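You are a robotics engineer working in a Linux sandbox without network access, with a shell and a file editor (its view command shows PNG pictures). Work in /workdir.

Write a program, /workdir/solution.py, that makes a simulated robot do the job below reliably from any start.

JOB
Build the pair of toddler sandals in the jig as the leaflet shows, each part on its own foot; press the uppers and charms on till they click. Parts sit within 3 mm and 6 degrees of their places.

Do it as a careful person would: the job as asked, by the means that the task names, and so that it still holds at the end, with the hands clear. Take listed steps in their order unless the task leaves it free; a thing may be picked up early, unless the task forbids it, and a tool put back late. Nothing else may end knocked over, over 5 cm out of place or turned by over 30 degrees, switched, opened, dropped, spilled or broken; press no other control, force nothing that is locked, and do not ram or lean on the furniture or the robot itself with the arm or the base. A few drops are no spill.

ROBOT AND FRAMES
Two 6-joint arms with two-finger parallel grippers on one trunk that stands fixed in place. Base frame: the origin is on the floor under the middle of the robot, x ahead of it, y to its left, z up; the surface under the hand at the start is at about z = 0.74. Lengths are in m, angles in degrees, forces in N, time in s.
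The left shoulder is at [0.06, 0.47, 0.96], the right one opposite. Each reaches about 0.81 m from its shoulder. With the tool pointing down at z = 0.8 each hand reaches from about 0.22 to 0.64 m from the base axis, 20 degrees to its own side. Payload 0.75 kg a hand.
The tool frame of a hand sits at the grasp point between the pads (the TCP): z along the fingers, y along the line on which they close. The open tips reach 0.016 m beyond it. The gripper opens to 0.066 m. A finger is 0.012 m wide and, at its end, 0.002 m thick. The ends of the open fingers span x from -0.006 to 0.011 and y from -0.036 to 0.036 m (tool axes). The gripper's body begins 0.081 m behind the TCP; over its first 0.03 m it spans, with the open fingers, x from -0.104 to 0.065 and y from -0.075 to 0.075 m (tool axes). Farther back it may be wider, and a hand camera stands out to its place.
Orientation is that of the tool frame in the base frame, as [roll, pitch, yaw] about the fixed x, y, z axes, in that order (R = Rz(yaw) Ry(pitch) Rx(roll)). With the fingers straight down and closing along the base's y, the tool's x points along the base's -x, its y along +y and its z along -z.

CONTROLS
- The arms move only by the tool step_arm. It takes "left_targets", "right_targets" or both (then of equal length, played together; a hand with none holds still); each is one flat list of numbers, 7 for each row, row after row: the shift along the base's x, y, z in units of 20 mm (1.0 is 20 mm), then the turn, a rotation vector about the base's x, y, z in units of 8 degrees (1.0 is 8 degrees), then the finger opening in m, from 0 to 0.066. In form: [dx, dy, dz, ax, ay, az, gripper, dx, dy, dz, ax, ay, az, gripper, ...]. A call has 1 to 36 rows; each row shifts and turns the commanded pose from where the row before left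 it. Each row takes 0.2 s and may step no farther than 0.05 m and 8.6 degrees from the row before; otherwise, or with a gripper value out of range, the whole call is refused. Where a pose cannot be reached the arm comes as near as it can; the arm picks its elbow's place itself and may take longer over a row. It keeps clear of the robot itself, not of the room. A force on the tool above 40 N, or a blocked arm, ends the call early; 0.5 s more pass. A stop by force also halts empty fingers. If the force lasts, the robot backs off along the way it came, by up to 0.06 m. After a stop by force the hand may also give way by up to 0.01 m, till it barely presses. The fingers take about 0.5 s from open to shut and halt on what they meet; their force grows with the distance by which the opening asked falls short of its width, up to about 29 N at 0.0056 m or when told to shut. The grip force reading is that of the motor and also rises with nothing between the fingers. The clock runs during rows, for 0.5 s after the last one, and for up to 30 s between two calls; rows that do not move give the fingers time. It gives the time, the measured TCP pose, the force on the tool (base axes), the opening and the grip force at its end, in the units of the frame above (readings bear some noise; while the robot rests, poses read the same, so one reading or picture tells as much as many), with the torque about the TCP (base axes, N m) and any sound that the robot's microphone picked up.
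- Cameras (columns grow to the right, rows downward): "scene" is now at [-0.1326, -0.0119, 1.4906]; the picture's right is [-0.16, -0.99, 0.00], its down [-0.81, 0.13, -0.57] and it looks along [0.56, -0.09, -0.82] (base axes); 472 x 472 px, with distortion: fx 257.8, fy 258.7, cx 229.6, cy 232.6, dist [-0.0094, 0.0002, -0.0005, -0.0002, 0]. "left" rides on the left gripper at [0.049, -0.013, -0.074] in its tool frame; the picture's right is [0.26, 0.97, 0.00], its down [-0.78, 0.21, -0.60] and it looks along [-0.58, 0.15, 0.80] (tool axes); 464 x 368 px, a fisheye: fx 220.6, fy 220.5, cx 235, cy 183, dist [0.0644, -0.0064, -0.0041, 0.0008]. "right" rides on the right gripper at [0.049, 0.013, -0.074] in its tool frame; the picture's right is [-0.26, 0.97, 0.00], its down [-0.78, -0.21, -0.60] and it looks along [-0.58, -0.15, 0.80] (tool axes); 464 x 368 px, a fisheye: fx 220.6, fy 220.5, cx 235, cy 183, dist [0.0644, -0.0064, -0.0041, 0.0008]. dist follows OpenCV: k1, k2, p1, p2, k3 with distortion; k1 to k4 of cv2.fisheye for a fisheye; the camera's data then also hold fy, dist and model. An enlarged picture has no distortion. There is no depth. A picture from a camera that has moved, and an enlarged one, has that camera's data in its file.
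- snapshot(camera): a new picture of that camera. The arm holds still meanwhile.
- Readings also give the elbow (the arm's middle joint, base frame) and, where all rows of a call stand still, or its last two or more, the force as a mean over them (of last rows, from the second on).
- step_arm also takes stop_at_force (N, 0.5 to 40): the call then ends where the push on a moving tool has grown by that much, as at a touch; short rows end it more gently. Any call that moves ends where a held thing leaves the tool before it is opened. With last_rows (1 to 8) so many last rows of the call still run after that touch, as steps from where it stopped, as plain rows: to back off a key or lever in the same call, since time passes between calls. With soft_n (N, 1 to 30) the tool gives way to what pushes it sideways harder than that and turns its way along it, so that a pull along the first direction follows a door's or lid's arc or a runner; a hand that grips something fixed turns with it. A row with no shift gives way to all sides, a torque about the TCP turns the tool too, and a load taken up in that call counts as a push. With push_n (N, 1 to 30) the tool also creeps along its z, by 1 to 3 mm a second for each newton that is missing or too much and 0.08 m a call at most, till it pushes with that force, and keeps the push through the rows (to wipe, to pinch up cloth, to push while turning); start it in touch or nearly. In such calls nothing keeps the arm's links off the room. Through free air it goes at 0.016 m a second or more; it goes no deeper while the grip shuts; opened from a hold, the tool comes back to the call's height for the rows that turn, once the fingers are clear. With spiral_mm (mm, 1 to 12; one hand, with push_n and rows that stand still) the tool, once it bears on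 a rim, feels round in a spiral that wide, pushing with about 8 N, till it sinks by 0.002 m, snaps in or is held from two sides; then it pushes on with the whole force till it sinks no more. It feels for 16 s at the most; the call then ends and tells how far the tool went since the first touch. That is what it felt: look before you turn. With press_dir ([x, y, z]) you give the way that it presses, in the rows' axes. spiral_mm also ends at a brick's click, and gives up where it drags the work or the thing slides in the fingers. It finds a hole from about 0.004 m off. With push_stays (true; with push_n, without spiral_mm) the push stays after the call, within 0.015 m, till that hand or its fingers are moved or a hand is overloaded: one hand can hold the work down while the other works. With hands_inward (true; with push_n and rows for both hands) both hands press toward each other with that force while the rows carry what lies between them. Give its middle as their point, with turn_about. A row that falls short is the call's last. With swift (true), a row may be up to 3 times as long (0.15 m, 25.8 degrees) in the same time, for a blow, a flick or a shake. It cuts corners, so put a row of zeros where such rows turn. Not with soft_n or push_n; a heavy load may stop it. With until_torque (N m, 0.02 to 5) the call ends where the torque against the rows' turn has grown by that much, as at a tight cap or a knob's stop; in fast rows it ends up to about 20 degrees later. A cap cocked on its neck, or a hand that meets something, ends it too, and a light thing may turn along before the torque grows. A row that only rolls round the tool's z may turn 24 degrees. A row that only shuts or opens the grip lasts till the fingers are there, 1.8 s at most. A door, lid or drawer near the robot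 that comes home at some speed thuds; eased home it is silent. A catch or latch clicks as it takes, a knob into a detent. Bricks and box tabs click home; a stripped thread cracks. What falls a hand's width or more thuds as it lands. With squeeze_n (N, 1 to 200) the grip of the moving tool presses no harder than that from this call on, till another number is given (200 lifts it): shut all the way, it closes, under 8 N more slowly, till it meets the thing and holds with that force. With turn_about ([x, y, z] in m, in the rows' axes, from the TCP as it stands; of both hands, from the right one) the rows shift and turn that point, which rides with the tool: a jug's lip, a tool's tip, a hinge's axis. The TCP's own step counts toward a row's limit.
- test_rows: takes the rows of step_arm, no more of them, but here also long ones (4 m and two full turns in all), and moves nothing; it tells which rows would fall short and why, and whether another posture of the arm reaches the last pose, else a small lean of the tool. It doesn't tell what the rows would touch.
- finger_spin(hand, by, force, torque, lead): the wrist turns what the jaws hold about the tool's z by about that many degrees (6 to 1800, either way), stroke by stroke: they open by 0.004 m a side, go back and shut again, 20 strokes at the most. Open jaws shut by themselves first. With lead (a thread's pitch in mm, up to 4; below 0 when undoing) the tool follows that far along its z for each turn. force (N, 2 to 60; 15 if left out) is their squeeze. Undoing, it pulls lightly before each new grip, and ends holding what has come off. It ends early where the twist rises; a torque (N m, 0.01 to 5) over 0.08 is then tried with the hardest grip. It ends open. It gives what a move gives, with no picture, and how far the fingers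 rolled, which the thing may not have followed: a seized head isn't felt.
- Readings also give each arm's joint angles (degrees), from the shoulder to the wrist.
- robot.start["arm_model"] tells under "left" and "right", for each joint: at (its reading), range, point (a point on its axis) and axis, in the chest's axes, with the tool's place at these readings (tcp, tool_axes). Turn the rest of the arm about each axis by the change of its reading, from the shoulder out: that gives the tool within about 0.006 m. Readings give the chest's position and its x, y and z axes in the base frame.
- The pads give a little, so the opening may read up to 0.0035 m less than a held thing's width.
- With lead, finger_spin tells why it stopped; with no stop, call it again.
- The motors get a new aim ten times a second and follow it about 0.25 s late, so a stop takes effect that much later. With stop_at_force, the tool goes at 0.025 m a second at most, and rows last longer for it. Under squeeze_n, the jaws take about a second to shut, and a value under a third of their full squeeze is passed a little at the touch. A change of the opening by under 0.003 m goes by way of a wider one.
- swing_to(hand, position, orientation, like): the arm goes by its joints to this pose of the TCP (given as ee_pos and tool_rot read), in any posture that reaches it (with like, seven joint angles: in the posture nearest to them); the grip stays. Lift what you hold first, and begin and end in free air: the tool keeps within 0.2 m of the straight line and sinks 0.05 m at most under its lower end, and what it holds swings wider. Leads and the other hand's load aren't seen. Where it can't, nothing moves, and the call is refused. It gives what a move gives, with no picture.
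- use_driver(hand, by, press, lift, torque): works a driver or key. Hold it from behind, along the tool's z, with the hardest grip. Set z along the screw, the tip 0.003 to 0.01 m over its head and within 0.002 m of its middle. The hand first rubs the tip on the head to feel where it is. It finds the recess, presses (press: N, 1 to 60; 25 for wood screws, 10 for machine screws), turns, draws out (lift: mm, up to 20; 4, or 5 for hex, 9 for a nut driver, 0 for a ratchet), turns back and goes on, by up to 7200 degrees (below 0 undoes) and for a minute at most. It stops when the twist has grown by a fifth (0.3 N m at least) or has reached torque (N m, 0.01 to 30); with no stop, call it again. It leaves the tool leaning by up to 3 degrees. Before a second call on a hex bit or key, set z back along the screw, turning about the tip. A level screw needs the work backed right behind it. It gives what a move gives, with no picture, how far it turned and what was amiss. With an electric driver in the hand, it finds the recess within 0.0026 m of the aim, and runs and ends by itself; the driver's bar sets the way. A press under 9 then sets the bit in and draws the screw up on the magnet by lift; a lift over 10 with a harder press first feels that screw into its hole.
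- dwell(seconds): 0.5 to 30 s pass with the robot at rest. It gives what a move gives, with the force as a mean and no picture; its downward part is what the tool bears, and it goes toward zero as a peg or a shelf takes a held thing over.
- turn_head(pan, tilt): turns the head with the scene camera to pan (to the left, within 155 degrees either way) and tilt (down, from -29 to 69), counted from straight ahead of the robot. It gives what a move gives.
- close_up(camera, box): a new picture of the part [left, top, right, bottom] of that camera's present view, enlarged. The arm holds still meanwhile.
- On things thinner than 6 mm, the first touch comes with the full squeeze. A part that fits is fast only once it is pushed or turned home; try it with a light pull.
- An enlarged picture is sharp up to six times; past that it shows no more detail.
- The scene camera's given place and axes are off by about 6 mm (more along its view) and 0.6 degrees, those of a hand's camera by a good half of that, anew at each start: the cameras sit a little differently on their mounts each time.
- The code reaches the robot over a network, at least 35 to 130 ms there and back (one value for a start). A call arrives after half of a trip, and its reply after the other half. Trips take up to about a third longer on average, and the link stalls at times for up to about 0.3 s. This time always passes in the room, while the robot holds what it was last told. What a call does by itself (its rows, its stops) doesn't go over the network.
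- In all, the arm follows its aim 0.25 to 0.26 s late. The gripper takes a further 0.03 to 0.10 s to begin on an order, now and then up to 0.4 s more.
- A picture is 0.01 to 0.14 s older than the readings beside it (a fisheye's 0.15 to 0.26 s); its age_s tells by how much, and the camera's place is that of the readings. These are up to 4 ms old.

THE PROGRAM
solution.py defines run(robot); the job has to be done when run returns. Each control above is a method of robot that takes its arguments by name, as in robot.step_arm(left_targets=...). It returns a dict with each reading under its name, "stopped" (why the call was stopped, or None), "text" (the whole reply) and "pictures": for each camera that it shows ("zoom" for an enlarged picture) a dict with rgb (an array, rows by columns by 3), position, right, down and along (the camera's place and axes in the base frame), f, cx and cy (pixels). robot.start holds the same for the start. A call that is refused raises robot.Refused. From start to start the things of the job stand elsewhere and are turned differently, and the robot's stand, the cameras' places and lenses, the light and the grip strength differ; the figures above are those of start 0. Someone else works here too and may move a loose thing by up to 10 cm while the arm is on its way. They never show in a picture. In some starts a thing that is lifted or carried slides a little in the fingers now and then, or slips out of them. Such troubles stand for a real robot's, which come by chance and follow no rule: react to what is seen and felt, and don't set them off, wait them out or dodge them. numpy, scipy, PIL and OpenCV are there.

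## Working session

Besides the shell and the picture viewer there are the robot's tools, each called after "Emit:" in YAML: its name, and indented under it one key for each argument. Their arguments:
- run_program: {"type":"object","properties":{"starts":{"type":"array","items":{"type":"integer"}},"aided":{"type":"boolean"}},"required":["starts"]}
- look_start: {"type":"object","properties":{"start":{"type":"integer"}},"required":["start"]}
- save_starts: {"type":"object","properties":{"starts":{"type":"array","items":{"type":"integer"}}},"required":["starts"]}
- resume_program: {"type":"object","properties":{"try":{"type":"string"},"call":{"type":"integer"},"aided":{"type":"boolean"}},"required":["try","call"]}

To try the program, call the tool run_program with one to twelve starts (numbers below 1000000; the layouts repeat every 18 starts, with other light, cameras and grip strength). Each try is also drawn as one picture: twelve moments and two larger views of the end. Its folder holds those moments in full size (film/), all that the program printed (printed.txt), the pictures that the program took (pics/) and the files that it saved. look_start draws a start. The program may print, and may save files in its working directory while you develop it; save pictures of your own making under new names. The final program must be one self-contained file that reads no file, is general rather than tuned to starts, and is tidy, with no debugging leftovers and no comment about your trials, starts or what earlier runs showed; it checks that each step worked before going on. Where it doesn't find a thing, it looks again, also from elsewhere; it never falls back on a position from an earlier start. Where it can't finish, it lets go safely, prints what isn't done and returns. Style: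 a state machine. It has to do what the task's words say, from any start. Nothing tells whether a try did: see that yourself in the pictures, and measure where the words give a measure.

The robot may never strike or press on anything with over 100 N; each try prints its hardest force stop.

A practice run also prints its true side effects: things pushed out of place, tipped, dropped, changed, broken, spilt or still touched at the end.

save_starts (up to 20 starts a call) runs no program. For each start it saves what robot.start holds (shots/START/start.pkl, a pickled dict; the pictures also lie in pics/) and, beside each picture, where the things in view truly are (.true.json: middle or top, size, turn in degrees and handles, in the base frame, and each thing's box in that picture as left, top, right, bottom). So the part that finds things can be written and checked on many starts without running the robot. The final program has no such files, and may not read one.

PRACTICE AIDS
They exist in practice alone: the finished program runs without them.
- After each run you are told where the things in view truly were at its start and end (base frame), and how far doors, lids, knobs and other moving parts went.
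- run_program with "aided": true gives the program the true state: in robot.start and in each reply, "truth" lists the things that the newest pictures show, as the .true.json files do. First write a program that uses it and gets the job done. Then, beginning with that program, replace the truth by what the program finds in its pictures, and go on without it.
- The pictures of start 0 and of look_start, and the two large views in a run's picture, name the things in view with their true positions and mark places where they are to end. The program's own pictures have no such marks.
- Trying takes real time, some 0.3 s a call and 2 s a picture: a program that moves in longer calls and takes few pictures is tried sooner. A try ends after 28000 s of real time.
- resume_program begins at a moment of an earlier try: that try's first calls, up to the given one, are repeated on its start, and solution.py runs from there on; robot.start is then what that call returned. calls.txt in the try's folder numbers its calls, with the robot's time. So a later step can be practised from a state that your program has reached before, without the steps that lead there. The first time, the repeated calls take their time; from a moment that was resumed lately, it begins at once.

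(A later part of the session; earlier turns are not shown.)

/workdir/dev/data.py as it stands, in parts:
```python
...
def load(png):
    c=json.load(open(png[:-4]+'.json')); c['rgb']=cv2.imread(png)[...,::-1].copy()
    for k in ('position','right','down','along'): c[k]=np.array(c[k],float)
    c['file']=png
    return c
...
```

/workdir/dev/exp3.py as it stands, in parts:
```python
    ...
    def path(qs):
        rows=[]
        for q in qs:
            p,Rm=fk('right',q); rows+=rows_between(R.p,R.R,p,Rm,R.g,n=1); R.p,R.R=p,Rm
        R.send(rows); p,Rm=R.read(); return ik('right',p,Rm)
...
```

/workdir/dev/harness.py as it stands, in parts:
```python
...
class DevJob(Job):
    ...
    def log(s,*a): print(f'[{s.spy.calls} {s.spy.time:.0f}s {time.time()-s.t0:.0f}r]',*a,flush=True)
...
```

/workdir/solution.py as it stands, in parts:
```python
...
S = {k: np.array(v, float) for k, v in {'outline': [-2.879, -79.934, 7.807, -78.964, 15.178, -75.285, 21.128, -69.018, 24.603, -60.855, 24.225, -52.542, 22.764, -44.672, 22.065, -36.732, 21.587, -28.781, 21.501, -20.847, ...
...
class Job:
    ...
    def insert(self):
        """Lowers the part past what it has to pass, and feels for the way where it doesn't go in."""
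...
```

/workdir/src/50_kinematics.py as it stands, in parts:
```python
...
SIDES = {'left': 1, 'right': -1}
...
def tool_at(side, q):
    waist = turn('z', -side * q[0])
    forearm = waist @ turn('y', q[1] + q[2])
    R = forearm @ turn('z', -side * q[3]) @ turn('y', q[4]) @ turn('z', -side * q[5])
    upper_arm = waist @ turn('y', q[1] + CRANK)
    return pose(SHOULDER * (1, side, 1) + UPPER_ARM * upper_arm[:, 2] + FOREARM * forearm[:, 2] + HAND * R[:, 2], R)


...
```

```bash
cd /workdir && for f in runs/0{1,2}*/log.txt; do awk -v f=$f '/CHOOSE/{last=$0} /STOP|the hand is empty/{print f": "$0" <= "substr(last,1,70); n=0; flag=1} flag&&/scouted|CHOOSE/{print "        -> "substr($0,1,200); n++; if(n>=1||/CHOOSE/)flag=0}' $f; done 2>/dev/null | cut -c1-260 | grep -v "^runs/01[0-6]" | head -120
```

```text
        -> [219 286s 484r] CHOOSE right toe cap [('left', 30, 0.7, [0.35, 0.21], 61), ('left', 30, 0.8, [0.35, 0.04], 61), ('right', 22, 0.7, [0.35, 0.04], 61), ('right', 22, 0.4, [0.56, -0.12], 61)]
        -> [113 124s 219r] CHOOSE left midsole [('right', 12, 0.3, [0.55, -0.31], 49), ('right', 12, 0.3, [0.44, -0.39], 49), ('right', 42, 0.6, [0.44, -0.39], 49), ('right', 42, 2.9, [0.35, 0.18], 49), ('left',
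runs/020_start2/log.txt:    [854] STOP stopped in row 7 (right hand): the force on the tool passed its limit at 41 N (the readings are from after the stop); the commanded pose is now the measured one <= [706 1406s 2440r] CHOOSE left clover [('right', 30, 0.2, 
runs/020_start2/log.txt:    [861] STOP stopped in row 8 (right hand): the force on the tool passed its limit at 45 N (the readings are from after the stop); the commanded pose is now the measured one <= [706 1406s 2440r] CHOOSE left clover [('right', 30, 0.2, 
runs/020_start2/log.txt:    [868] STOP stopped in row 8 (right hand): the force on the tool passed its limit at 46 N (the readings are from after the stop); the commanded pose is now the measured one <= [706 1406s 2440r] CHOOSE left clover [('right', 30, 0.2, 
runs/020_start2/log.txt:    [875] STOP stopped in row 8 (right hand): the force on the tool passed its limit at 44 N (the readings are from after the stop); the commanded pose is now the measured one <= [706 1406s 2440r] CHOOSE left clover [('right', 30, 0.2, 
runs/020_start2/log.txt:    [882] STOP stopped in row 8 (right hand): the force on the tool passed its limit at 45 N (the readings are from after the stop); the commanded pose is now the measured one <= [706 1406s 2440r] CHOOSE left clover [('right', 30, 0.2, 
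runs/020_start2/log.txt:    [889] STOP stopped in row 8 (right hand): the force on the tool passed its limit at 44 N (the readings are from after the stop); the commanded pose is now the measured one <= [706 1406s 2440r] CHOOSE left clover [('right', 30, 0.2, 
runs/020_start2/log.txt:    [896] STOP stopped in row 8 (right hand): the force on the tool passed its limit at 43 N (the readings are from after the stop); the commanded pose is now the measured one <= [706 1406s 2440r] CHOOSE left clover [('right', 30, 0.2, 
runs/020_start2/log.txt:    [903] STOP stopped in row 8 (right hand): the force on the tool passed its limit at 42 N (the readings are from after the stop); the commanded pose is now the measured one <= [706 1406s 2440r] CHOOSE left clover [('right', 30, 0.2, 
runs/020_start2/log.txt:    [910] STOP stopped in row 8 (right hand): the force on the tool passed its limit at 41 N (the readings are from after the stop); the commanded pose is now the measured one <= [706 1406s 2440r] CHOOSE left clover [('right', 30, 0.2, 
runs/020_start2/log.txt:    [917] STOP stopped in row 8 (right hand): the force on the tool passed its limit at 42 N (the readings are from after the stop); the commanded pose is now the measured one <= [706 1406s 2440r] CHOOSE left clover [('right', 30, 0.2, 
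runs/020_start2/log.txt:    [924] STOP stopped in row 8 (right hand): the force on the tool passed its limit at 42 N (the readings are from after the stop); the commanded pose is now the measured one <= [706 1406s 2440r] CHOOSE left clover [('right', 30, 0.2, 
runs/020_start2/log.txt:    [931] STOP stopped in row 8 (right hand): the force on the tool passed its limit at 45 N (the readings are from after the stop); the commanded pose is now the measured one <= [706 1406s 2440r] CHOOSE left clover [('right', 30, 0.2, 
runs/020_start4/log.txt:    [698] STOP stopped in row 7 (right hand): the force on the tool passed its limit at 49 N (the readings are from after the stop); the commanded pose is now the measured one <= [560 1116s 1743r] CHOOSE left clover [('right', 22, 0.2, 
runs/020_start4/log.txt:    [705] STOP stopped in row 7 (right hand): the force on the tool passed its limit at 46 N (the readings are from after the stop); the commanded pose is now the measured one <= [560 1116s 1743r] CHOOSE left clover [('right', 22, 0.2, 
runs/020_start4/log.txt:    [712] STOP stopped in row 7 (right hand): the force on the tool passed its limit at 47 N (the readings are from after the stop); the commanded pose is now the measured one <= [560 1116s 1743r] CHOOSE left clover [('right', 22, 0.2, 
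runs/020_start4/log.txt:    [719] STOP stopped in row 7 (right hand): the force on the tool passed its limit at 50 N (the readings are from after the stop); the commanded pose is now the measured one <= [560 1116s 1743r] CHOOSE left clover [('right', 22, 0.2, 
runs/020_start4/log.txt:    [726] STOP stopped in row 7 (right hand): the force on the tool passed its limit at 51 N (the readings are from after the stop); the commanded pose is now the measured one <= [560 1116s 1743r] CHOOSE left clover [('right', 22, 0.2, 
runs/020_start4/log.txt:    [733] STOP stopped in row 7 (right hand): the force on the tool passed its limit at 49 N (the readings are from after the stop); the commanded pose is now the measured one <= [560 1116s 1743r] CHOOSE left clover [('right', 22, 0.2, 
runs/020_start4/log.txt:    [740] STOP stopped in row 7 (right hand): the force on the tool passed its limit at 49 N (the readings are from after the stop); the commanded pose is now the measured one <= [560 1116s 1743r] CHOOSE left clover [('right', 22, 0.2, 
runs/020_start4/log.txt:    [747] STOP stopped in row 7 (right hand): the force on the tool passed its limit at 51 N (the readings are from after the stop); the commanded pose is now the measured one <= [560 1116s 1743r] CHOOSE left clover [('right', 22, 0.2, 
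runs/020_start4/log.txt:    [754] STOP stopped in row 7 (right hand): the force on the tool passed its limit at 49 N (the readings are from after the stop); the commanded pose is now the measured one <= [560 1116s 1743r] CHOOSE left clover [('right', 22, 0.2, 
runs/020_start4/log.txt:    [761] STOP stopped in row 7 (right hand): the force on the tool passed its limit at 54 N (the readings are from after the stop); the commanded pose is now the measured one <= [560 1116s 1743r] CHOOSE left clover [('right', 22, 0.2, 
runs/020_start4/log.txt:    [768] STOP stopped in row 7 (right hand): the force on the tool passed its limit at 49 N (the readings are from after the stop); the commanded pose is now the measured one <= [560 1116s 1743r] CHOOSE left clover [('right', 22, 0.2, 
runs/020_start4/log.txt:    [775] STOP stopped in row 7 (right hand): the force on the tool passed its limit at 49 N (the readings are from after the stop); the commanded pose is now the measured one <= [560 1116s 1743r] CHOOSE left clover [('right', 22, 0.2, 
runs/020_start4/log.txt:    [782] STOP stopped in row 7 (right hand): the force on the tool passed its limit at 56 N (the readings are from after the stop); the commanded pose is now the measured one <= [560 1116s 1743r] CHOOSE left clover [('right', 22, 0.2, 
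runs/020_start4/log.txt:    [789] STOP stopped in row 7 (right hand): the force on the tool passed its limit at 53 N (the readings are from after the stop); the commanded pose is now the measured one <= [560 1116s 1743r] CHOOSE left clover [('right', 22, 0.2, 
runs/020_start4/log.txt:    [796] STOP stopped in row 7 (right hand): the force on the tool passed its limit at 56 N (the readings are from after the stop); the commanded pose is now the measured one <= [560 1116s 1743r] CHOOSE left clover [('right', 22, 0.2, 
runs/020_start4/log.txt:    [803] STOP stopped in row 7 (right hand): the force on the tool passed its limit at 50 N (the readings are from after the stop); the commanded pose is now the measured one <= [560 1116s 1743r] CHOOSE left clover [('right', 22, 0.2, 
runs/020_start4/log.txt:    [810] STOP stopped in row 7 (right hand): the force on the tool passed its limit at 52 N (the readings are from after the stop); the commanded pose is now the measured one <= [560 1116s 1743r] CHOOSE left clover [('right', 22, 0.2, 
runs/020_start4/log.txt:    [817] STOP stopped in row 7 (right hand): the force on the tool passed its limit at 50 N (the readings are from after the stop); the commanded pose is now the measured one <= [560 1116s 1743r] CHOOSE left clover [('right', 22, 0.2, 
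runs/020_start4/log.txt:    [824] STOP stopped in row 7 (right hand): the force on the tool passed its limit at 46 N (the readings are from after the stop); the commanded pose is now the measured one <= [560 1116s 1743r] CHOOSE left clover [('right', 22, 0.2, 
runs/020_start4/log.txt:    [831] STOP stopped in row 7 (right hand): the force on the tool passed its limit at 55 N (the readings are from after the stop); the commanded pose is now the measured one <= [560 1116s 1743r] CHOOSE left clover [('right', 22, 0.2, 
runs/020_start4/log.txt:    [838] STOP stopped in row 7 (right hand): the force on the tool passed its limit at 56 N (the readings are from after the stop); the commanded pose is now the measured one <= [560 1116s 1743r] CHOOSE left clover [('right', 22, 0.2, 
runs/020_start4/log.txt:    [845] STOP stopped in row 6 (right hand): the force on the tool passed its limit at 54 N (the readings are from after the stop); the commanded pose is now the measured one <= [560 1116s 1743r] CHOOSE left clover [('right', 22, 0.2, 
runs/020_start4/log.txt:    [852] STOP stopped in row 7 (right hand): the force on the tool passed its limit at 49 N (the readings are from after the stop); the commanded pose is now the measured one <= [560 1116s 1743r] CHOOSE left clover [('right', 22, 0.2, 
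runs/020_start4/log.txt:    [859] STOP stopped in row 7 (right hand): the force on the tool passed its limit at 58 N (the readings are from after the stop); the commanded pose is now the measured one <= [560 1116s 1743r] CHOOSE left clover [('right', 22, 0.2, 
runs/020_start4/log.txt:    [866] STOP stopped in row 7 (right hand): the force on the tool passed its limit at 51 N (the readings are from after the stop); the commanded pose is now the measured one <= [560 1116s 1743r] CHOOSE left clover [('right', 22, 0.2, 
runs/020_start4/log.txt:    [873] STOP stopped in row 6 (right hand): the force on the tool passed its limit at 51 N (the readings are from after the stop); the commanded pose is now the measured one <= [560 1116s 1743r] CHOOSE left clover [('right', 22, 0.2, 
runs/020_start4/log.txt:    [880] STOP stopped in row 6 (right hand): the force on the tool passed its limit at 54 N (the readings are from after the stop); the commanded pose is now the measured one <= [560 1116s 1743r] CHOOSE left clover [('right', 22, 0.2, 
runs/020_start4/log.txt:    [887] STOP stopped in row 7 (right hand): the force on the tool passed its limit at 52 N (the readings are from after the stop); the commanded pose is now the measured one <= [560 1116s 1743r] CHOOSE left clover [('right', 22, 0.2, 
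runs/020_start4/log.txt:    [894] STOP stopped in row 6 (right hand): the force on the tool passed its limit at 52 N (the readings are from after the stop); the commanded pose is now the measured one <= [560 1116s 1743r] CHOOSE left clover [('right', 22, 0.2, 
runs/020_start4/log.txt:    [901] STOP stopped in row 6 (right hand): the force on the tool passed its limit at 57 N (the readings are from after the stop); the commanded pose is now the measured one <= [560 1116s 1743r] CHOOSE left clover [('right', 22, 0.2, 
runs/020_start5/log.txt:    [745] STOP stopped in row 7 (right hand): the force on the tool passed its limit at 43 N (the readings are from after the stop); the commanded pose is now the measured one <= [584 1138s 1923r] CHOOSE left clover [('right', 30, 0.4, 
runs/020_start5/log.txt:    [752] STOP stopped in row 7 (right hand): the force on the tool passed its limit at 42 N (the readings are from after the stop); the commanded pose is now the measured one <= [584 1138s 1923r] CHOOSE left clover [('right', 30, 0.4, 
runs/020_start5/log.txt:    [759] STOP stopped in row 7 (right hand): the force on the tool passed its limit at 51 N (the readings are from after the stop); the commanded pose is now the measured one <= [584 1138s 1923r] CHOOSE left clover [('right', 30, 0.4, 
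runs/020_start5/log.txt:    [766] STOP stopped in row 7 (right hand): the force on the tool passed its limit at 55 N (the readings are from after the stop); the commanded pose is now the measured one <= [584 1138s 1923r] CHOOSE left clover [('right', 30, 0.4, 
runs/020_start5/log.txt:    [773] STOP stopped in row 7 (right hand): the force on the tool passed its limit at 53 N (the readings are from after the stop); the commanded pose is now the measured one <= [584 1138s 1923r] CHOOSE left clover [('right', 30, 0.4, 
runs/020_start5/log.txt:    [780] STOP stopped in row 7 (right hand): the force on the tool passed its limit at 52 N (the readings are from after the stop); the commanded pose is now the measured one <= [584 1138s 1923r] CHOOSE left clover [('right', 30, 0.4, 
runs/020_start5/log.txt:    [787] STOP stopped in row 7 (right hand): the force on the tool passed its limit at 51 N (the readings are from after the stop); the commanded pose is now the measured one <= [584 1138s 1923r] CHOOSE left clover [('right', 30, 0.4, 
runs/020_start5/log.txt:    [794] STOP stopped in row 7 (right hand): the force on the tool passed its limit at 50 N (the readings are from after the stop); the commanded pose is now the measured one <= [584 1138s 1923r] CHOOSE left clover [('right', 30, 0.4, 
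runs/020_start5/log.txt:    [801] STOP stopped in row 7 (right hand): the force on the tool passed its limit at 49 N (the readings are from after the stop); the commanded pose is now the measured one <= [584 1138s 1923r] CHOOSE left clover [('right', 30, 0.4, 
runs/020_start5/log.txt:    [808] STOP stopped in row 7 (right hand): the force on the tool passed its limit at 49 N (the readings are from after the stop); the commanded pose is now the measured one <= [584 1138s 1923r] CHOOSE left clover [('right', 30, 0.4, 
runs/020_start5/log.txt:    [815] STOP stopped in row 7 (right hand): the force on the tool passed its limit at 52 N (the readings are from after the stop); the commanded pose is now the measured one <= [584 1138s 1923r] CHOOSE left clover [('right', 30, 0.4, 
runs/020_start5/log.txt:    [822] STOP stopped in row 7 (right hand): the force on the tool passed its limit at 47 N (the readings are from after the stop); the commanded pose is now the measured one <= [584 1138s 1923r] CHOOSE left clover [('right', 30, 0.4, 
runs/020_start5/log.txt:    [829] STOP stopped in row 7 (right hand): the force on the tool passed its limit at 50 N (the readings are from after the stop); the commanded pose is now the measured one <= [584 1138s 1923r] CHOOSE left clover [('right', 30, 0.4, 
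runs/020_start5/log.txt:    [836] STOP stopped in row 7 (right hand): the force on the tool passed its limit at 53 N (the readings are from after the stop); the commanded pose is now the measured one <= [584 1138s 1923r] CHOOSE left clover [('right', 30, 0.4, 
runs/020_start5/log.txt:    [843] STOP stopped in row 7 (right hand): the force on the tool passed its limit at 53 N (the readings are from after the stop); the commanded pose is now the measured one <= [584 1138s 1923r] CHOOSE left clover [('right', 30, 0.4, 
runs/020_start5/log.txt:    [850] STOP stopped in row 7 (right hand): the force on the tool passed its limit at 50 N (the readings are from after the stop); the commanded pose is now the measured one <= [584 1138s 1923r] CHOOSE left clover [('right', 30, 0.4, 
runs/020_start5/log.txt:    [857] STOP stopped in row 7 (right hand): the force on the tool passed its limit at 51 N (the readings are from after the stop); the commanded pose is now the measured one <= [584 1138s 1923r] CHOOSE left clover [('right', 30, 0.4, 
runs/020_start5/log.txt:    [864] STOP stopped in row 7 (right hand): the force on the tool passed its limit at 48 N (the readings are from after the stop); the commanded pose is now the measured one <= [584 1138s 1923r] CHOOSE left clover [('right', 30, 0.4, 
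runs/020_start5/log.txt:    [871] STOP stopped in row 7 (right hand): the force on the tool passed its limit at 48 N (the readings are from after the stop); the commanded pose is now the measured one <= [584 1138s 1923r] CHOOSE left clover [('right', 30, 0.4, 
runs/020_start5/log.txt:    [878] STOP stopped in row 8 (right hand): the force on the tool passed its limit at 49 N (the readings are from after the stop); the commanded pose is now the measured one <= [584 1138s 1923r] CHOOSE left clover [('right', 30, 0.4, 
runs/020_start5/log.txt:    [885] STOP stopped in row 8 (right hand): the force on the tool passed its limit at 50 N (the readings are from after the stop); the commanded pose is now the measured one <= [584 1138s 1923r] CHOOSE left clover [('right', 30, 0.4, 
runs/020_start5/log.txt:    [892] STOP stopped in row 7 (right hand): the force on the tool passed its limit at 49 N (the readings are from after the stop); the commanded pose is now the measured one <= [584 1138s 1923r] CHOOSE left clover [('right', 30, 0.4, 
runs/020_start5/log.txt:    [899] STOP stopped in row 7 (right hand): the force on the tool passed its limit at 51 N (the readings are from after the stop); the commanded pose is now the measured one <= [584 1138s 1923r] CHOOSE left clover [('right', 30, 0.4, 
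runs/020_start5/log.txt:    [906] STOP stopped in row 7 (right hand): the force on the tool passed its limit at 50 N (the readings are from after the stop); the commanded pose is now the measured one <= [584 1138s 1923r] CHOOSE left clover [('right', 30, 0.4, 
runs/020_start5/log.txt:    [913] STOP stopped in row 8 (right hand): the force on the tool passed its limit at 43 N (the readings are from after the stop); the commanded pose is now the measured one <= [584 1138s 1923r] CHOOSE left clover [('right', 30, 0.4, 
runs/020_start5/log.txt:    [920] STOP stopped in row 8 (right hand): the force on the tool passed its limit at 50 N (the readings are from after the stop); the commanded pose is now the measured one <= [584 1138s 1923r] CHOOSE left clover [('right', 30, 0.4, 
runs/020_start5/log.txt:    [927] STOP stopped in row 7 (right hand): the force on the tool passed its limit at 48 N (the readings are from after the stop); the commanded pose is now the measured one <= [584 1138s 1923r] CHOOSE left clover [('right', 30, 0.4, 
runs/020_start5/log.txt:    [934] STOP stopped in row 7 (right hand): the force on the tool passed its limit at 47 N (the readings are from after the stop); the commanded pose is now the measured one <= [584 1138s 1923r] CHOOSE left clover [('right', 30, 0.4, 
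runs/020_start5/log.txt:    [941] STOP stopped in row 8 (right hand): the force on the tool passed its limit at 42 N (the readings are from after the stop); the commanded pose is now the measured one <= [584 1138s 1923r] CHOOSE left clover [('right', 30, 0.4, 
runs/020_start5/log.txt:    [948] STOP stopped in row 8 (right hand): the force on the tool passed its limit at 46 N (the readings are from after the stop); the commanded pose is now the measured one <= [584 1138s 1923r] CHOOSE left clover [('right', 30, 0.4, 
runs/020_start7/log.txt:    [248] STOP stopped in row 7 (right hand): the held thing left the tool; the commanded pose is now the measured one <= [231 428s 665r] CHOOSE left heel cushion [('right', 22, 0.4, [0.32, -0
        -> [270 468s 745r] CHOOSE left heel cushion [('right', 28, 0.4, [0.54, -0.31], 25), ('right', 28, 0.4, [0.46, -0.11], 25)]
runs/020_start7/log.txt:    [762] STOP stopped in row 8 (right hand): the force on the tool passed its limit at 40 N (the readings are from after the stop); the commanded pose is now the measured one <= [593 1187s 1964r] CHOOSE left clover [('right', 22, 0.2, 
runs/020_start7/log.txt:    [769] STOP stopped in row 7 (right hand): the force on the tool passed its limit at 48 N (the readings are from after the stop); the commanded pose is now the measured one <= [593 1187s 1964r] CHOOSE left clover [('right', 22, 0.2, 
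runs/020_start7/log.txt:    [776] STOP stopped in row 7 (right hand): the force on the tool passed its limit at 48 N (the readings are from after the stop); the commanded pose is now the measured one <= [593 1187s 1964r] CHOOSE left clover [('right', 22, 0.2, 
runs/020_start7/log.txt:    [780] STOP stopped in row 11 (right hand): the held thing left the tool; the commanded pose is now the measured one <= [593 1187s 1964r] CHOOSE left clover [('right', 22, 0.2, [0.32, -0.5],
runs/024_start11/log.txt:    [472] STOP stopped in row 8 (left hand): the held thing left the tool; the commanded pose is now the measured one <= [458 900s 1228r] CHOOSE left ball cushion [('left', 34, 0.7, [0.36, 0.
        -> [480 930s 1260r] CHOOSE left ball cushion [('left', 34, 0.6, [0.37, 0.25], 28), ('left', 34, 2.1, [0.59, 0.05], 28)]
runs/025_start15/log.txt:    [414] STOP stopped in row 5 (right hand): the held thing left the tool; the commanded pose is now the measured one <= [389 759s 1083r] CHOOSE right heel cushion [('right', 22, 0.7, [0.32, 
        -> [424 824s 1179r] scouted [ 0.45 -0.23  0.74] (np.float64(0.27), 0.0, np.False_, 0, array([ 0.45, -0.23,  0.77])) true-est [ 2.39  8.6  -7.87] yaw 18.0 tilt 0
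runs/026_start0/log.txt: stopped: the hand is empty <= [494 883s 1024r] CHOOSE right toe cap ['righting', 'left', 137, 74, ar
        -> [519 923s 1078r] scouted [0.23 0.25 0.76] (np.float64(0.57), np.float64(0.36), np.True_, 142, array([0.22, 0.24, 0.75])) true-est [-9.16  5.26  3.55] yaw 11.0 tilt 142
runs/026_start1/log.txt:    [65] STOP stopped in row 10 (right hand): the held thing left the tool; the commanded pose is now the measured one <= [52 59s 96r] CHOOSE right outsole [('right', 12, 2.7, [0.58, -0.43], 4
        -> [73 102s 143r] scouted [ 0.54 -0.06  0.76] (np.float64(1.2), np.float64(1.0), np.False_, 0, array([ 0.51, -0.07,  0.77])) true-est [-4.32 -4.76  3.82] yaw -0.6 tilt 7
runs/026_start1/log.txt:    [392] STOP stopped in row 7 (left hand): the held thing left the tool; the commanded pose is now the measured one <= [382 713s 798r] CHOOSE right toe cap [('left', 12, 1.9, [0.4, 0.34], 6
        -> [407 751s 841r] scouted [0.39 0.29 0.76] (np.float64(0.98), np.float64(0.79), np.True_, 91, array([0.39, 0.29, 0.76])) true-est [-2.36 -3.74 -0.78] yaw -0.7 tilt 90
runs/026_start16/log.txt:    [389] STOP stopped in row 1 (left hand): the held thing left the tool; the commanded pose is now the measured one <= [379 675s 767r] CHOOSE left heel cup ['righting', 'left', 97, 44, arra
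        -> [403 712s 805r] scouted [0.42 0.16 0.76] (np.float64(0.75), np.float64(0.56), np.True_, 97, array([0.43, 0.16, 0.77])) true-est [ -7.94 -10.13  -3.57] yaw 11.1 tilt 96
```

```bash
cd /workdir && grep -h "set down" runs/02[3-6]*/log.txt | sed 's/.*set down//' | tr -d '[]' | awk '{print $3}' | sort -n | awk '{a[NR]=$1} END{print NR, a[1], a[int(NR*0.1)], a[int(NR*0.5)], a[int(NR*0.9)], a[NR-3], a[NR-2],a[NR-1],a[NR]}'; grep -n -B6 -A3 "set down" runs/026_start1/log.txt | sed -n '/\[53[0-9] /,$p' | grep -v refresh | head -24 | cut -c1-250; grep -n "REPLAN\|stopped" runs/026_start1/log.txt | tail -22 | cut -c1-200; cat src/20_mesh.py | sed -n 60,109p
```

```text
76 -1.52 -0.21 0.91 1.82 2.15 12.26 12.49 12.62
433-[535 995s 1125r] at grasp [ 1.05 -0.35 -1.77  0.24  0.18 -0.25] [-0.3 -0.5 -0.5]
434-[536 997s 1126r] gripped 0.0473 0.0479 31.4
435-[539 1003s 1138r] look#95 right blur 2.7 d [ 0.37  0.79 -0.12  0.15  0.11  0.03] Ljig:0.69/140 Routs:0.76/54 Rmids:0.85/127 Lball:1.00/15 Rheel:0.88/16 Rfoot:0.76/80 Lstra:0.77/90
436-      held 0.94/294 moved [-0.58 -1.05 -1.15 -0.12  1.53 -0.09] true-est [-4.2  -3.05 -0.46] yaw -0.4 tilt 1
437:[540 1007s 1142r] set down [-1.08 -2.27 12.62] [-2.3 -3.2  0.4]
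--
451-[546 1016s 1155r] REPLAN [('right', 22, 0.0, [0.59, -0.3], 47), ('right', 22, 0.6, [0.31, -0.08], 47), ('left', 22, 0.4, [0.31, -0.08], 48), ('left', 22, 0.4, [0.51, 0.05], 48)]
452-[548 1024s 1165r] look#96 right blur 1.5 d [-0.04 -0.02 -0.    0.05 -0.02 -0.  ] Ljig:0.69/144 Routs:0.73/49 Rmids:0.85/131 Lball:1.00/15 Rheel:0.88/16 Rfoot:0.78/78 Lstra:0.78/85
453-      held 0.92/293 moved [ 0.03  0.03 -0.09 -0.22  0.11 -0.06] true-est [-3.69 -2.79  0.21] yaw -0.2 tilt 1
454:[549 1028s 1168r] set down [-1.09 -1.73 12.49] [-1.5 -3.8  0.2]
591:[613 1109s 1307r] REPLAN None
592:stopped: a pose is out of reach
606:[620 1116s 1317r] REPLAN None
607:stopped: a pose is out of reach
621:[627 1124s 1332r] REPLAN None
622:stopped: a pose is out of reach
636:[634 1131s 1345r] REPLAN None
637:stopped: a pose is out of reach
651:[641 1138s 1358r] REPLAN None
652:stopped: a pose is out of reach
666:[648 1146s 1372r] REPLAN None
667:stopped: a pose is out of reach
681:[655 1153s 1386r] REPLAN None
682:stopped: a pose is out of reach
696:[662 1161s 1400r] REPLAN None
697:stopped: a pose is out of reach
711:[669 1168s 1413r] REPLAN None
712:stopped: a pose is out of reach
726:[676 1176s 1425r] REPLAN None
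727:stopped: a pose is out of reach
741:[683 1184s 1440r] REPLAN None
742:stopped: a pose is out of reach
                self.edges.append((a, d, c, index[i, (j - 1) % n]) if closed or j else (a, d, -1, -1))
            if not closed:
                self.edges.append((index[i, n], index[i + 1, n], -1, -1))

    def sheet(self, loop, place, colour, drawn=False):
        """A filled polygon, put at a height or mapped onto a surface by a function."""
        index = self._add(place(loop) if callable(place) else ring(loop, place))
        contour = loop.astype(np.float32)
        for triangle in Delaunay(loop, qhull_options='QJ').simplices:
            if cv2.pointPolygonTest(contour, tuple(loop[triangle].mean(0)), True) > 1e-3:
                self.faces.append(tuple(index[triangle]))
                self.colours.append(COLOUR[colour])
        if drawn:
            self.edges += [(a, b, -1, -1) for a, b in zip(index, np.roll(index, -1))]

    def prism(self, loop, low, high, colour, side=None):
        self.skin([ring(loop, low), ring(loop, high)], side or colour)
        self.sheet(loop, high, colour)

    def post(self, centre, profile, colour, n=10):
        """A round post with a profile of (radius, height) pairs."""
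        self.skin([ring(oval(centre, r, n=n), z) for r, z in profile], colour)
        self.sheet(oval(centre, profile[-1][0], n=n), profile[-1][1], colour)

    def letter(self, foot, layout, place, colour, ground):
        """Prints L or R so that it reads rightly once the mesh of a right foot is mirrored."""
        x, y, height, width, slant = layout
        stretch = np.array([(width if foot == 'L' else -width, 0), (slant, height)])
        for k, name in enumerate(['glyph L'] if foot == 'L' else ['glyph R', 'glyph R eye']):
            points = subdivide(S[name].reshape(-1, 2) / 20, 2 if foot == 'R' else 3) @ stretch + (x, y)
            self.sheet(points, lambda xy: place(xy, 0.06 * (k + 1)), ground if k else colour, drawn=True)

    def finish(self, foot='L', origin=(0, 0, 0)):
        self.vertices = (np.concatenate(self.vertices) - origin) * MM * ((1, 1, 1) if foot == 'L' else (-1, 1, 1))
        self.faces, self.colours, self.edges = np.array(self.faces), np.array(self.colours), np.array(self.edges)
        self.low, self.high = self.vertices.min(0), self.vertices.max(0)
        self.middle = (self.low + self.high) / 2
        self.radius = np.linalg.norm(self.vertices - self.middle, axis=1).max()
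        return self

    @lru_cache(maxsize=None)
    def cloud(self, spacing):
        """Points spread over the surface, and their colours."""
        corners = self.vertices[self.faces]
        area = np.linalg.norm(np.cross(corners[:, 1] - corners[:, 0], corners[:, 2] - corners[:, 0]), axis=1) / 2
        chance = np.random.default_rng(0)
        face = chance.choice(len(area), int(6 * area.sum() / spacing ** 2), p=area / area.sum())
        points = np.einsum('nk,nkj->nj', chance.dirichlet((1, 1, 1), len(face)), corners[face])
        _, first = np.unique(np.round(points / spacing) @ (1, 1e3, 1e6), return_index=True)
        return points[first], self.colours[face[first]]
```

```bash
cd /workdir && cat > /tmp/m.py <<'E'
import pickle,numpy as np,sys
sys.path.insert(0,'dev')
np.set_printoptions(precision=2,suppress=True,linewidth=200)
import solution as S
M=pickle.load(open('runs/026_start1/moves.pkl','rb'))
for m in M:
    if 't' in m and 990<m['t']<1050:
        side=S.SIDES[m['hand']]
        print(round(m['t'],1),m['hand'],'goal',m['path'][-1],'err',m['end']-m['path'][-1],'mm',(S.tool_at(side,m['end'])-S.tool_at(side,m['path'][-1]))[:3,3]*1e3,'way',m['ways'][-1],m['force'])
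E
PYTHONPATH=. python3 /tmp/m.py; cat src/50_kinematics.py
```

```text
# ---------------------------------------------------------------- kinematics
# Joint angles are in degrees: waist, shoulder, elbow, forearm roll, wrist pitch, wrist roll.

SIDES = {'left': 1, 'right': -1}
UPPER_ARM, FOREARM, HAND, CRANK = 0.30594, 0.300, 0.1998, 11.31
SHOULDER = np.array([0.06, 0.47, 0.96])
JOINT_ENDS = np.array([(-175, -104, 15, -175, 3, -175), (175, 72, 178, 175, 126, 175)])


def tool_at(side, q):
    waist = turn('z', -side * q[0])
    forearm = waist @ turn('y', q[1] + q[2])
    R = forearm @ turn('z', -side * q[3]) @ turn('y', q[4]) @ turn('z', -side * q[5])
    upper_arm = waist @ turn('y', q[1] + CRANK)
    return pose(SHOULDER * (1, side, 1) + UPPER_ARM * upper_arm[:, 2] + FOREARM * forearm[:, 2] + HAND * R[:, 2], R)


def joints_at(side, T):
    """Joint angles for one tool pose or an array of them; not a number where a pose is out of reach."""
    R = T[..., :3, :3]
    x, y, z = np.moveaxis(T[..., :3, 3] - HAND * R[..., 2] - SHOULDER * (1, side, 1), -1, 0)
    cosine = (x * x + y * y + z * z - UPPER_ARM ** 2 - FOREARM ** 2) / (2 * UPPER_ARM * FOREARM)
    bend = np.arccos(np.where(np.abs(cosine) <= 1, cosine, np.nan))
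    waist = np.arctan2(y, x)
    lean = np.arctan2(np.hypot(x, y), z) - np.arctan2(FOREARM * np.sin(bend), UPPER_ARM + FOREARM * np.cos(bend))
    cw, sw, cp, sp = (f(a)[..., None] for a in (waist, lean + bend) for f in (np.cos, np.sin))
    ahead, across = cw * R[..., 0, :] + sw * R[..., 1, :], cw * R[..., 1, :] - sw * R[..., 0, :]
    under, along = cp * ahead - sp * R[..., 2, :], sp * ahead + cp * R[..., 2, :]
    q = [-side * waist, lean, bend, -side * np.arctan2(across[..., 2], under[..., 2]),
         np.arccos(np.clip(along[..., 2], -1, 1)), -side * np.arctan2(along[..., 1], -along[..., 0])]
    return np.degrees(np.stack(q, -1)) + (0, -CRANK, CRANK, 0, 0, 0)


def leeway(q):
    """How far the joint that is nearest to one of its ends stays from it."""
    return np.minimum(q - JOINT_ENDS[0], JOINT_ENDS[1] - q).min()


def levers(q):
    """The pull of gravity on each joint, about 1 at its greatest."""
    s1, s2, s3, s4 = np.sin(np.radians([q[1] + CRANK, q[1] + q[2], q[3], q[4]]))
    c2, c3, c4 = np.cos(np.radians([q[1] + q[2], q[3], q[4]]))
    elbow = 0.88 * s2 + 0.12 * (s2 * c4 + c2 * s4 * c3)
    return np.array([0, 0.62 * s1 + 0.38 * elbow, elbow, -s2 * s4 * s3, s2 * c4 * c3 + c2 * s4, 0])


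def jacobian(side, q):
    """Shift (m) and turn (rad) of the tool, in the base's axes, for a degree of each joint."""
    T = tool_at(side, q)
    columns = []
    for step in np.eye(6) * 0.01:
        moved = tool_at(side, q + step)
        columns.append(np.r_[moved[:3, 3] - T[:3, 3], untwist(moved @ inverse(T))[3:]] / 0.01)
    return np.array(columns).TTraceback (most recent call last):
  File "/tmp/m.py", line 4, in <module>
    import solution as S
  File "/workdir/solution.py", line 7, in <module>
    import cv2
ModuleNotFoundError: No module named 'cv2'
```

```bash
cd /workdir && python3 - <<'E'
import glob,re,numpy as np
for f in sorted(glob.glob('runs/02[4-6]*/log.txt')):
    L=[np.array(l.split('[')[1].split(']')[0].split(),float) for l in open(f) if l.strip().startswith('settle')]
    last=np.array([x[-1] for x in L]); first=np.array([x[0] for x in L]); n=np.array([len(x) for x in L])
    print(f,len(L),'first',np.percentile(first,[50,90,100]).round(1),'last',np.percentile(last,[50,90,100]).round(1),'n',n.mean().round(1))
E
grep -n "settle" runs/026_start1/log.txt | tail -12
```

```text
runs/024_start10/log.txt 72 first [1.4 2.3 3.5] last [0.8 1.2 1.7] n 2.0
runs/024_start11/log.txt 94 first [1.3 2.1 3.8] last [0.8 1.4 2.1] n 2.0
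runs/024_start8/log.txt 74 first [1.3 2.2 3.2] last [0.9 1.4 2.3] n 2.1
runs/024_start9/log.txt 61 first [1.2 2.2 4.1] last [0.9 1.3 2.2] n 2.1
runs/025_start12/log.txt 25 first [ 1.   8.5 30.4] last [ 0.7  8.4 49.6] n 2.3
runs/025_start13/log.txt 63 first [1.5 2.5 4.5] last [0.9 1.6 2.4] n 2.4
runs/025_start14/log.txt 72 first [1.7 3.6 4.7] last [1.1 1.7 3. ] n 2.7
runs/025_start15/log.txt 27 first [1.5 2.5 3. ] last [0.9 1.4 1.9] n 2.6
runs/026_start0/log.txt 25 first [1.1 1.8 1.9] last [0.8 1.1 1.5] n 1.8
runs/026_start1/log.txt 37 first [1.3 2.2 4.2] last [0.8 1.4 2. ] n 1.9
runs/026_start16/log.txt 38 first [1.2 2.1 2.5] last [0.8 1.2 1.8] n 1.7
runs/026_start17/log.txt 16 first [1.3 2.4 3.2] last [0.8 1.4 1.9] n 2.2
357:      settle [0.69]
358:      settle [1.19]
373:      settle [0.39]
374:      settle [0.96]
388:      settle [2.12 2.   2.92 2.  ]
389:      settle [2.34 2.22 2.44 0.98]
396:      settle [2.43 1.18 1.48 0.65]
411:      settle [2.13 1.98 1.22]
412:      settle [0.52]
419:      settle [1.36 1.03 0.58]
431:      settle [4.15 0.93]
432:      settle [1.52 1.18]
```

```bash
cd /workdir && cat > /tmp/m.py <<'E'
import pickle,numpy as np,sys,glob
np.set_printoptions(precision=2,suppress=True,linewidth=200)
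rows=[]
for f in sorted(glob.glob('runs/02[4-6]*/moves.pkl')):
    if '025_start12' in f: continue
    for m in pickle.load(open(f,'rb')):
        if 't' in m and abs(m['force'][2])<2.5: rows.append(np.r_[m['path'][-1],m['end']-m['path'][-1]-m['lag'],m['force'],int(f.split('start')[1].split('/')[0]),m['hand']=='left'])
R=np.array(rows)
for j,name,edges in ((2,'elbow',range(20,150,10)),(1,'shoulder',range(-40,70,10)),(0,'waist',range(-40,90,10))):
    print(name)
    for a in edges:
        k=(R[:,j]>=a)&(R[:,j]<a+10)
        if k.sum()>3: print(a,k.sum(),'mean',R[k,6:12].mean(0),'sd',R[k,6:12].std(0))
k=(np.abs(R[:,8])>1.0)|(np.abs(R[:,7])>1.0)
print(k.sum(),len(R)); print(R[k][:40][:,[0,1,2,4,7,8,15,16]])
E
python3 /tmp/m.py
```

```text
elbow
30 60 mean [ 0.01  0.13 -0.36  0.12  0.13 -0.16] sd [0.08 0.33 0.74 0.29 0.49 0.43]
40 303 mean [-0.02  0.04 -0.15  0.02  0.07 -0.07] sd [0.11 0.35 0.58 0.22 0.46 0.32]
50 656 mean [ 0.03 -0.09 -0.01 -0.01  0.04 -0.04] sd [0.13 0.38 0.59 0.23 0.44 0.31]
60 644 mean [-0.02 -0.01 -0.07 -0.01  0.03 -0.06] sd [0.15 0.31 0.39 0.23 0.32 0.36]
70 598 mean [-0.   -0.06 -0.07  0.02  0.04 -0.11] sd [0.16 0.31 0.37 0.22 0.3  0.36]
80 439 mean [-0.01 -0.04  0.02  0.04  0.02 -0.07] sd [0.15 0.32 0.35 0.25 0.26 0.38]
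90 371 mean [ 0.03  0.06 -0.12 -0.05  0.03  0.  ] sd [0.2  0.3  0.36 0.34 0.27 0.48]
100 284 mean [-0.03  0.01 -0.    0.01  0.01 -0.04] sd [0.15 0.26 0.29 0.33 0.26 0.41]
110 584 mean [ 0.13  0.22 -0.26  0.02 -0.02  0.07] sd [0.31 0.3  0.37 0.26 0.3  0.39]
120 254 mean [ 0.03  0.13 -0.16  0.    0.04 -0.01] sd [0.19 0.28 0.32 0.24 0.29 0.39]
130 11 mean [-0.03  0.19  0.   -0.04  0.05 -0.01] sd [0.05 0.12 0.1  0.06 0.11 0.15]
140 12 mean [-0.49  0.31 -0.39  0.48 -0.19 -1.09] sd [0.34 0.24 0.29 0.51 0.21 0.91]
shoulder
-30 234 mean [ 0.24  0.35 -0.37  0.02 -0.06  0.14] sd [0.34 0.25 0.37 0.21 0.31 0.39]
-20 89 mean [ 0.24  0.3  -0.41 -0.07  0.1   0.11] sd [0.3  0.23 0.37 0.15 0.28 0.34]
-10 4 mean [-0.05  0.12  0.06 -0.05  0.13  0.09] sd [0.05 0.07 0.07 0.07 0.14 0.14]
0 61 mean [ 0.04  0.37 -0.47  0.06  0.02  0.  ] sd [0.29 0.29 0.3  0.17 0.34 0.48]
10 175 mean [ 0.01  0.09 -0.23  0.08  0.04 -0.01] sd [0.27 0.3  0.35 0.3  0.28 0.51]
20 450 mean [ 0.03  0.05 -0.08 -0.03 -0.01 -0.01] sd [0.19 0.31 0.34 0.31 0.28 0.41]
30 830 mean [ 0.   -0.03 -0.01  0.02  0.03 -0.06] sd [0.17 0.32 0.33 0.3  0.28 0.42]
40 1154 mean [-0.02 -0.02 -0.07  0.01  0.04 -0.1 ] sd [0.15 0.34 0.47 0.23 0.36 0.36]
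50 985 mean [-0.   -0.04 -0.05  0.    0.03 -0.03] sd [0.12 0.33 0.5  0.24 0.38 0.33]
60 235 mean [-0.    0.02 -0.11 -0.01  0.06 -0.04] sd [0.08 0.26 0.47 0.27 0.37 0.33]
waist
-40 322 mean [ 0.23  0.33 -0.37 -0.   -0.02  0.12] sd [0.33 0.25 0.38 0.19 0.31 0.37]
-30 32 mean [ 0.06 -0.02 -0.04 -0.08  0.02  0.1 ] sd [0.13 0.27 0.45 0.21 0.27 0.4 ]
-20 88 mean [ 0.1   0.08 -0.2   0.05 -0.01  0.07] sd [0.23 0.35 0.38 0.28 0.25 0.38]
-10 86 mean [ 0.07 -0.13  0.04  0.01 -0.02 -0.01] sd [0.17 0.33 0.37 0.15 0.28 0.29]
0 111 mean [ 0.03 -0.04 -0.03  0.04  0.08 -0.03] sd [0.17 0.34 0.39 0.17 0.31 0.27]
10 205 mean [ 0.01  0.04 -0.1  -0.04  0.04  0.01] sd [0.15 0.35 0.37 0.28 0.29 0.38]
20 440 mean [ 0.03  0.06 -0.16 -0.04  0.04  0.01] sd [0.2  0.33 0.45 0.31 0.35 0.45]
30 963 mean [-0.03  0.03 -0.11  0.    0.06 -0.09] sd [0.15 0.28 0.38 0.25 0.31 0.37]
40 1050 mean [-0.01 -0.02 -0.04  0.01  0.01 -0.04] sd [0.14 0.34 0.53 0.26 0.4  0.38]
50 539 mean [-0.01 -0.04 -0.02  0.03  0.05 -0.08] sd [0.14 0.32 0.35 0.26 0.33 0.36]
60 370 mean [-0.   -0.07 -0.03  0.05 -0.01 -0.15] sd [0.18 0.36 0.43 0.29 0.3  0.39]
124 4217
[[ 41.16  35.12  70.97  54.83  -1.46   1.81  11.     0.  ]
 [ 47.8   52.51  58.39  49.89  -1.26   1.45  11.     1.  ]
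 [ 47.91  52.58  58.15  50.41  -0.95   1.48  11.     1.  ]
 [ 47.77  52.54  58.27  50.12  -1.21   1.94  11.     1.  ]
 [ 48.5   50.86  61.39  49.27  -0.26   1.37  11.     1.  ]
 [ 55.86  49.12  64.55  43.21  -1.2    1.4   11.     1.  ]
 [ 57.56  54.98  50.45  57.44  -0.85   1.07  11.     1.  ]
 [-38.04 -19.6  112.47  88.13   0.17  -1.17  11.     1.  ]
 [ 42.56  64.25  39.42  56.9    0.66  -1.05  11.     0.  ]
 [ 42.43  64.47  39.34  56.6    0.19  -1.19  11.     0.  ]
 [ 42.43  65.12  39.34  56.01   0.47  -1.37  11.     0.  ]
 [ 42.43  64.92  39.34  56.18   0.56  -1.18  11.     0.  ]
 [ 31.89  40.72  78.36  39.86  -1.3    1.31  11.     0.  ]
 [ 43.37  55.89  48.91  44.62  -1.17   1.49  11.     1.  ]
 [ 50.57  44.54  72.6   42.98  -1.06  -0.18  11.     1.  ]
 [ 51.    35.07  88.28  40.17  -1.22   1.32  11.     0.  ]
 [ 10.15  32.4  100.45  57.73  -0.8    1.1   11.     1.  ]
 [ 44.43  58.93  38.75  55.12  -0.46   2.25  11.     1.  ]
 [ 61.62  50.78  64.02  31.01  -1.45   1.03  11.     0.  ]
 [ 61.24  57.9   53.11  31.19  -1.1    1.07   8.     1.  ]
 [ 52.18  55.67  53.31  47.19   0.12  -1.15   8.     1.  ]
 [ 47.29  58.71  46.3   57.63   0.04  -1.13   8.     1.  ]
 [ 47.5   58.82  48.27  55.3    0.53  -1.16   8.     1.  ]
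 [ 47.5   59.15  48.33  54.94   0.2   -1.13   8.     1.  ]
 [ 47.61  55.22  45.43  62.17   0.8   -1.34   8.     1.  ]
 [ 47.93  61.8   38.28  53.93  -0.03  -1.61   8.     1.  ]
 [ 47.73  67.76  37.78  49.53   0.4   -1.18   8.     1.  ]
 [ 47.82  63.56  34.98  56.13   1.37  -2.02   8.     1.  ]
 [ 47.62  57.46  51.58  47.98   0.28  -1.07   8.     1.  ]
 [ 47.64  57.62  51.6   47.83   0.07  -1.03   8.     1.  ]
 [ 47.23  58.92  38.33  54.04   0.01  -1.47   8.     1.  ]
 [ 47.34  63.15  39.95  49.39   0.06  -1.14   8.     1.  ]
 [ 47.33  63.38  39.8   49.44   0.06  -1.15   8.     1.  ]
 [ 47.33  63.38  39.8   49.44   0.    -1.07   8.     1.  ]
 [ 47.32  64.12  39.89  48.8    0.48  -1.51   8.     1.  ]
 [ 47.31  61.08  34.68  56.14   0.58  -1.65   8.     1.  ]
 [ 45.02  48.81  50.67  52.71   0.63  -1.06   8.     1.  ]
 [ 28.86  54.65  42.06  67.64  -0.43   1.3    8.     0.  ]
 [ 28.98  58.07  45.5   61.8   -0.48   1.02   8.     0.  ]
 [ 28.97  54.86  41.52  67.7   -0.21   1.32   8.     0.  ]]
```

```bash
cd /workdir && sed -n '437,760p' runs/026_start1/log.txt | grep -v "refresh\|look#" | cut -c1-235 | head -40; sed -n '735,$p' runs/026_start1/log.txt | grep -v refresh | cut -c1-200 | head
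```

```text
[540 1007s 1142r] set down [-1.08 -2.27 12.62] [-2.3 -3.2  0.4]
[546 1016s 1155r] REPLAN [('right', 22, 0.0, [0.59, -0.3], 47), ('right', 22, 0.6, [0.31, -0.08], 47), ('left', 22, 0.4, [0.31, -0.08], 48), ('left', 22, 0.4, [0.51, 0.05], 48)]
      held 0.92/293 moved [ 0.03  0.03 -0.09 -0.22  0.11 -0.06] true-est [-3.69 -2.79  0.21] yaw -0.2 tilt 1
[549 1028s 1168r] set down [-1.09 -1.73 12.49] [-1.5 -3.8  0.2]
[555 1036s 1184r] REPLAN [('right', 22, 0.0, [0.59, -0.3], 47), ('right', 22, 0.6, [0.31, -0.08], 47), ('left', 22, 0.4, [0.31, -0.08], 48), ('left', 22, 0.4, [0.51, 0.05], 48)]
      held 0.71/296 moved [  1.68 -12.82 -13.09 -31.45  -2.76  -2.06] true-est [-4.32 -2.81 -0.01] yaw 0.9 tilt 32
[557 1044s 1197r] REPLAN None
stopped: a pose is out of reach
[564 1057s 1214r] REPLAN None
stopped: a pose is out of reach
[571 1064s 1226r] REPLAN None
stopped: a pose is out of reach
[578 1072s 1239r] REPLAN None
stopped: a pose is out of reach
[585 1079s 1252r] REPLAN None
stopped: a pose is out of reach
[592 1086s 1265r] REPLAN None
stopped: a pose is out of reach
[599 1094s 1279r] REPLAN None
stopped: a pose is out of reach
[606 1102s 1295r] REPLAN None
stopped: a pose is out of reach
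[613 1109s 1307r] REPLAN None
stopped: a pose is out of reach
[620 1116s 1317r] REPLAN None
stopped: a pose is out of reach
[627 1124s 1332r] REPLAN None
stopped: a pose is out of reach
[634 1131s 1345r] REPLAN None
stopped: a pose is out of reach
[641 1138s 1358r] REPLAN None
stopped: a pose is out of reach
[648 1146s 1372r] REPLAN None
stopped: a pose is out of reach
[655 1153s 1386r] REPLAN None
stopped: a pose is out of reach
[662 1161s 1400r] REPLAN None
stopped: a pose is out of reach
[669 1168s 1413r] REPLAN None
stopped: a pose is out of reach
[683 1184s 1440r] REPLAN None
stopped: a pose is out of reach
   [705] TEXT heard: thud
not done: left midsole, left ball cushion, left heel cushion, left footbed, right footbed, left toe cap, left heel cup, right heel cup, left strap, right strap, left clover, left star, right flower, r
```

```bash
cd /workdir && sed -n 283,306p src/90_job.py; grep -n "def lying" -A8 src/*.py; grep -n "def tilt_of" -A4 src/*.py; grep -n "def identify" -A42 src/45_find.py
```

```text
        """The part isn't where or as it was thought to be. When that happens again, it may have fallen."""
        part = self.part
        if part.state == 'placed':
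            return self.choose
        part.misses += 1
        part.T, part.fallen = None, part.fallen or part.misses > 1
        return self.search

    def search(self):
        bench, part = self.bench, self.part
        for arm in self.arms:
            self.park(arm)
        tiles = bench.tiles()
        bench.refresh(tiles)
        self.log('SEARCH missing', [p.name for p in self.bench.parts if p.T is None])  #LOG
        if part is None or part.T is not None:
            return self.choose
        self.spots = [point for tile, _ in tiles for point in bench.traces(tile, bench.eye, part)]
        self.spots += [part.last_seen] * (part.last_seen is not None)
        if part.misses > 2 or not self.spots:
            self.spots += [np.array([x, y, TABLE]) for y in np.linspace(-0.5, 0.5, 6) for x in (0.32, 0.55)]
        part.misses += 1
        return self.scout

src/45_find.py:45:def lying(mesh, xy, R, floor=TABLE):
src/45_find.py-46-    """The pose of a mesh that rests on a level floor, turned by R, with its middle above xy."""
src/45_find.py-47-    middle = R @ mesh.middle
src/45_find.py-48-    return pose((xy[0] - middle[0], xy[1] - middle[1], floor - (mesh.vertices @ R[2]).min()), R)
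src/45_find.py-49-
src/45_find.py-50-
src/45_find.py-51-def rough_matches(picture, eye, kind, mesh, poses, span):
src/45_find.py-52-    """Slides each pose of a mesh by up to `span` to where its colours match best; gives (score, pose), best first."""
src/45_find.py-53-    spot = apply(poses[0], mesh.middle)
src/10_geometry.py:83:def tilt_of(T):
src/10_geometry.py-84-    return np.degrees(np.arccos(np.clip(T[2, 2], -1, 1)))
src/10_geometry.py-85-
src/10_geometry.py-86-
src/10_geometry.py-87-def wrap(angle, period=360.0):
108:def identify(picture, eye, kind, foot, point, span, others=(), terrain=None):
109-    """The body of this kind and foot that best fits the picture near a point; its `score` tells how well.
110-
111-    It lies upright on the table, or, given the terrain, in any way and on anything."""
112-    mesh, floor = mesh_for(kind, foot), TABLE
113-    turns = [turn('z', yaw) for yaw in range(0, KINDS[kind][1], 12)]
114-    if terrain:
115-        turns += [turn('z', yaw) @ lie for lie in toppled_lies(kind, foot) for yaw in range(0, 360, 12)]
116-        floor = np.median(terrain.under(ring(oval(point[:2], mesh.radius / 2), 0)))
117-        point = picture.ground(eye, picture.where(eye, point), floor + mesh.middle[2])
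118-    most = (4 if kind in UPPERS + ('jig',) else 2) * (2 if terrain else 1)
119-    starts, tried = [], []
120-    for rough, T in rough_matches(picture, eye, kind, mesh, [lying(mesh, point, R, floor) for R in turns], span):
121-        if len(starts) == most or rough < max([0.2] + [0.7 * b.rough for b in tried]):
122-            break
123-        if all(gap(other, T)[1] > 25 for other in starts):
124-            doubt = flat_doubt(T, 4, 30 if kind in CUSHIONS else 10, z=8 if kind == 'jig' else 0.02)
125-            step = max(1.0, picture.sharpness(eye, T[:3, 3]) * MM)
126-            for body in rests_seen_as(mesh, T, picture, eye, terrain) if terrain else [Body(mesh, T, doubt)]:
127-                fit([picture], eye, None, [body, *others], (6 * step, 4 * step, 3, 2.5), spacing=3 if mesh.radius < 0.05 else 5)
128-                body.rough, body.score = rough, body.support + 0.3 * rough - 0.05 * body.askew
129-                tried.append(body)
130-            starts.append(body.T)
131-    return max(tried, key=lambda b: b.score, default=None)
132-
133-
134-def colours_round(picture, eye, T, loop):
135-    """The colours that a picture shows along a loop (mm) on top of a flat part."""
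136-    return picture.sample(picture.where(eye, apply(T, ring(loop, THICK) * MM))[None])
137-
138-
139-def face_down(picture, eye, T):
140-    """Tells whether a charm shows its socket, which makes a dark spot in its middle."""
141-    spot, face = (colours_round(picture, eye, T, oval((0, 0), radius)).mean() for radius in (1.5, 4.5))
142-    print('      face_down', spot / face)  #LOG
143-    return spot < 0.85 * face
144-
145-
146-def tint(rgb, kind):
147-    """How far some colours lean to that of a cushion: yellow is greener than blue, and purple bluer than green."""
148-    return (rgb[..., 1] - rgb[..., 2]) * (1 if kind == 'ball cushion' else -1)
149-
150-
```

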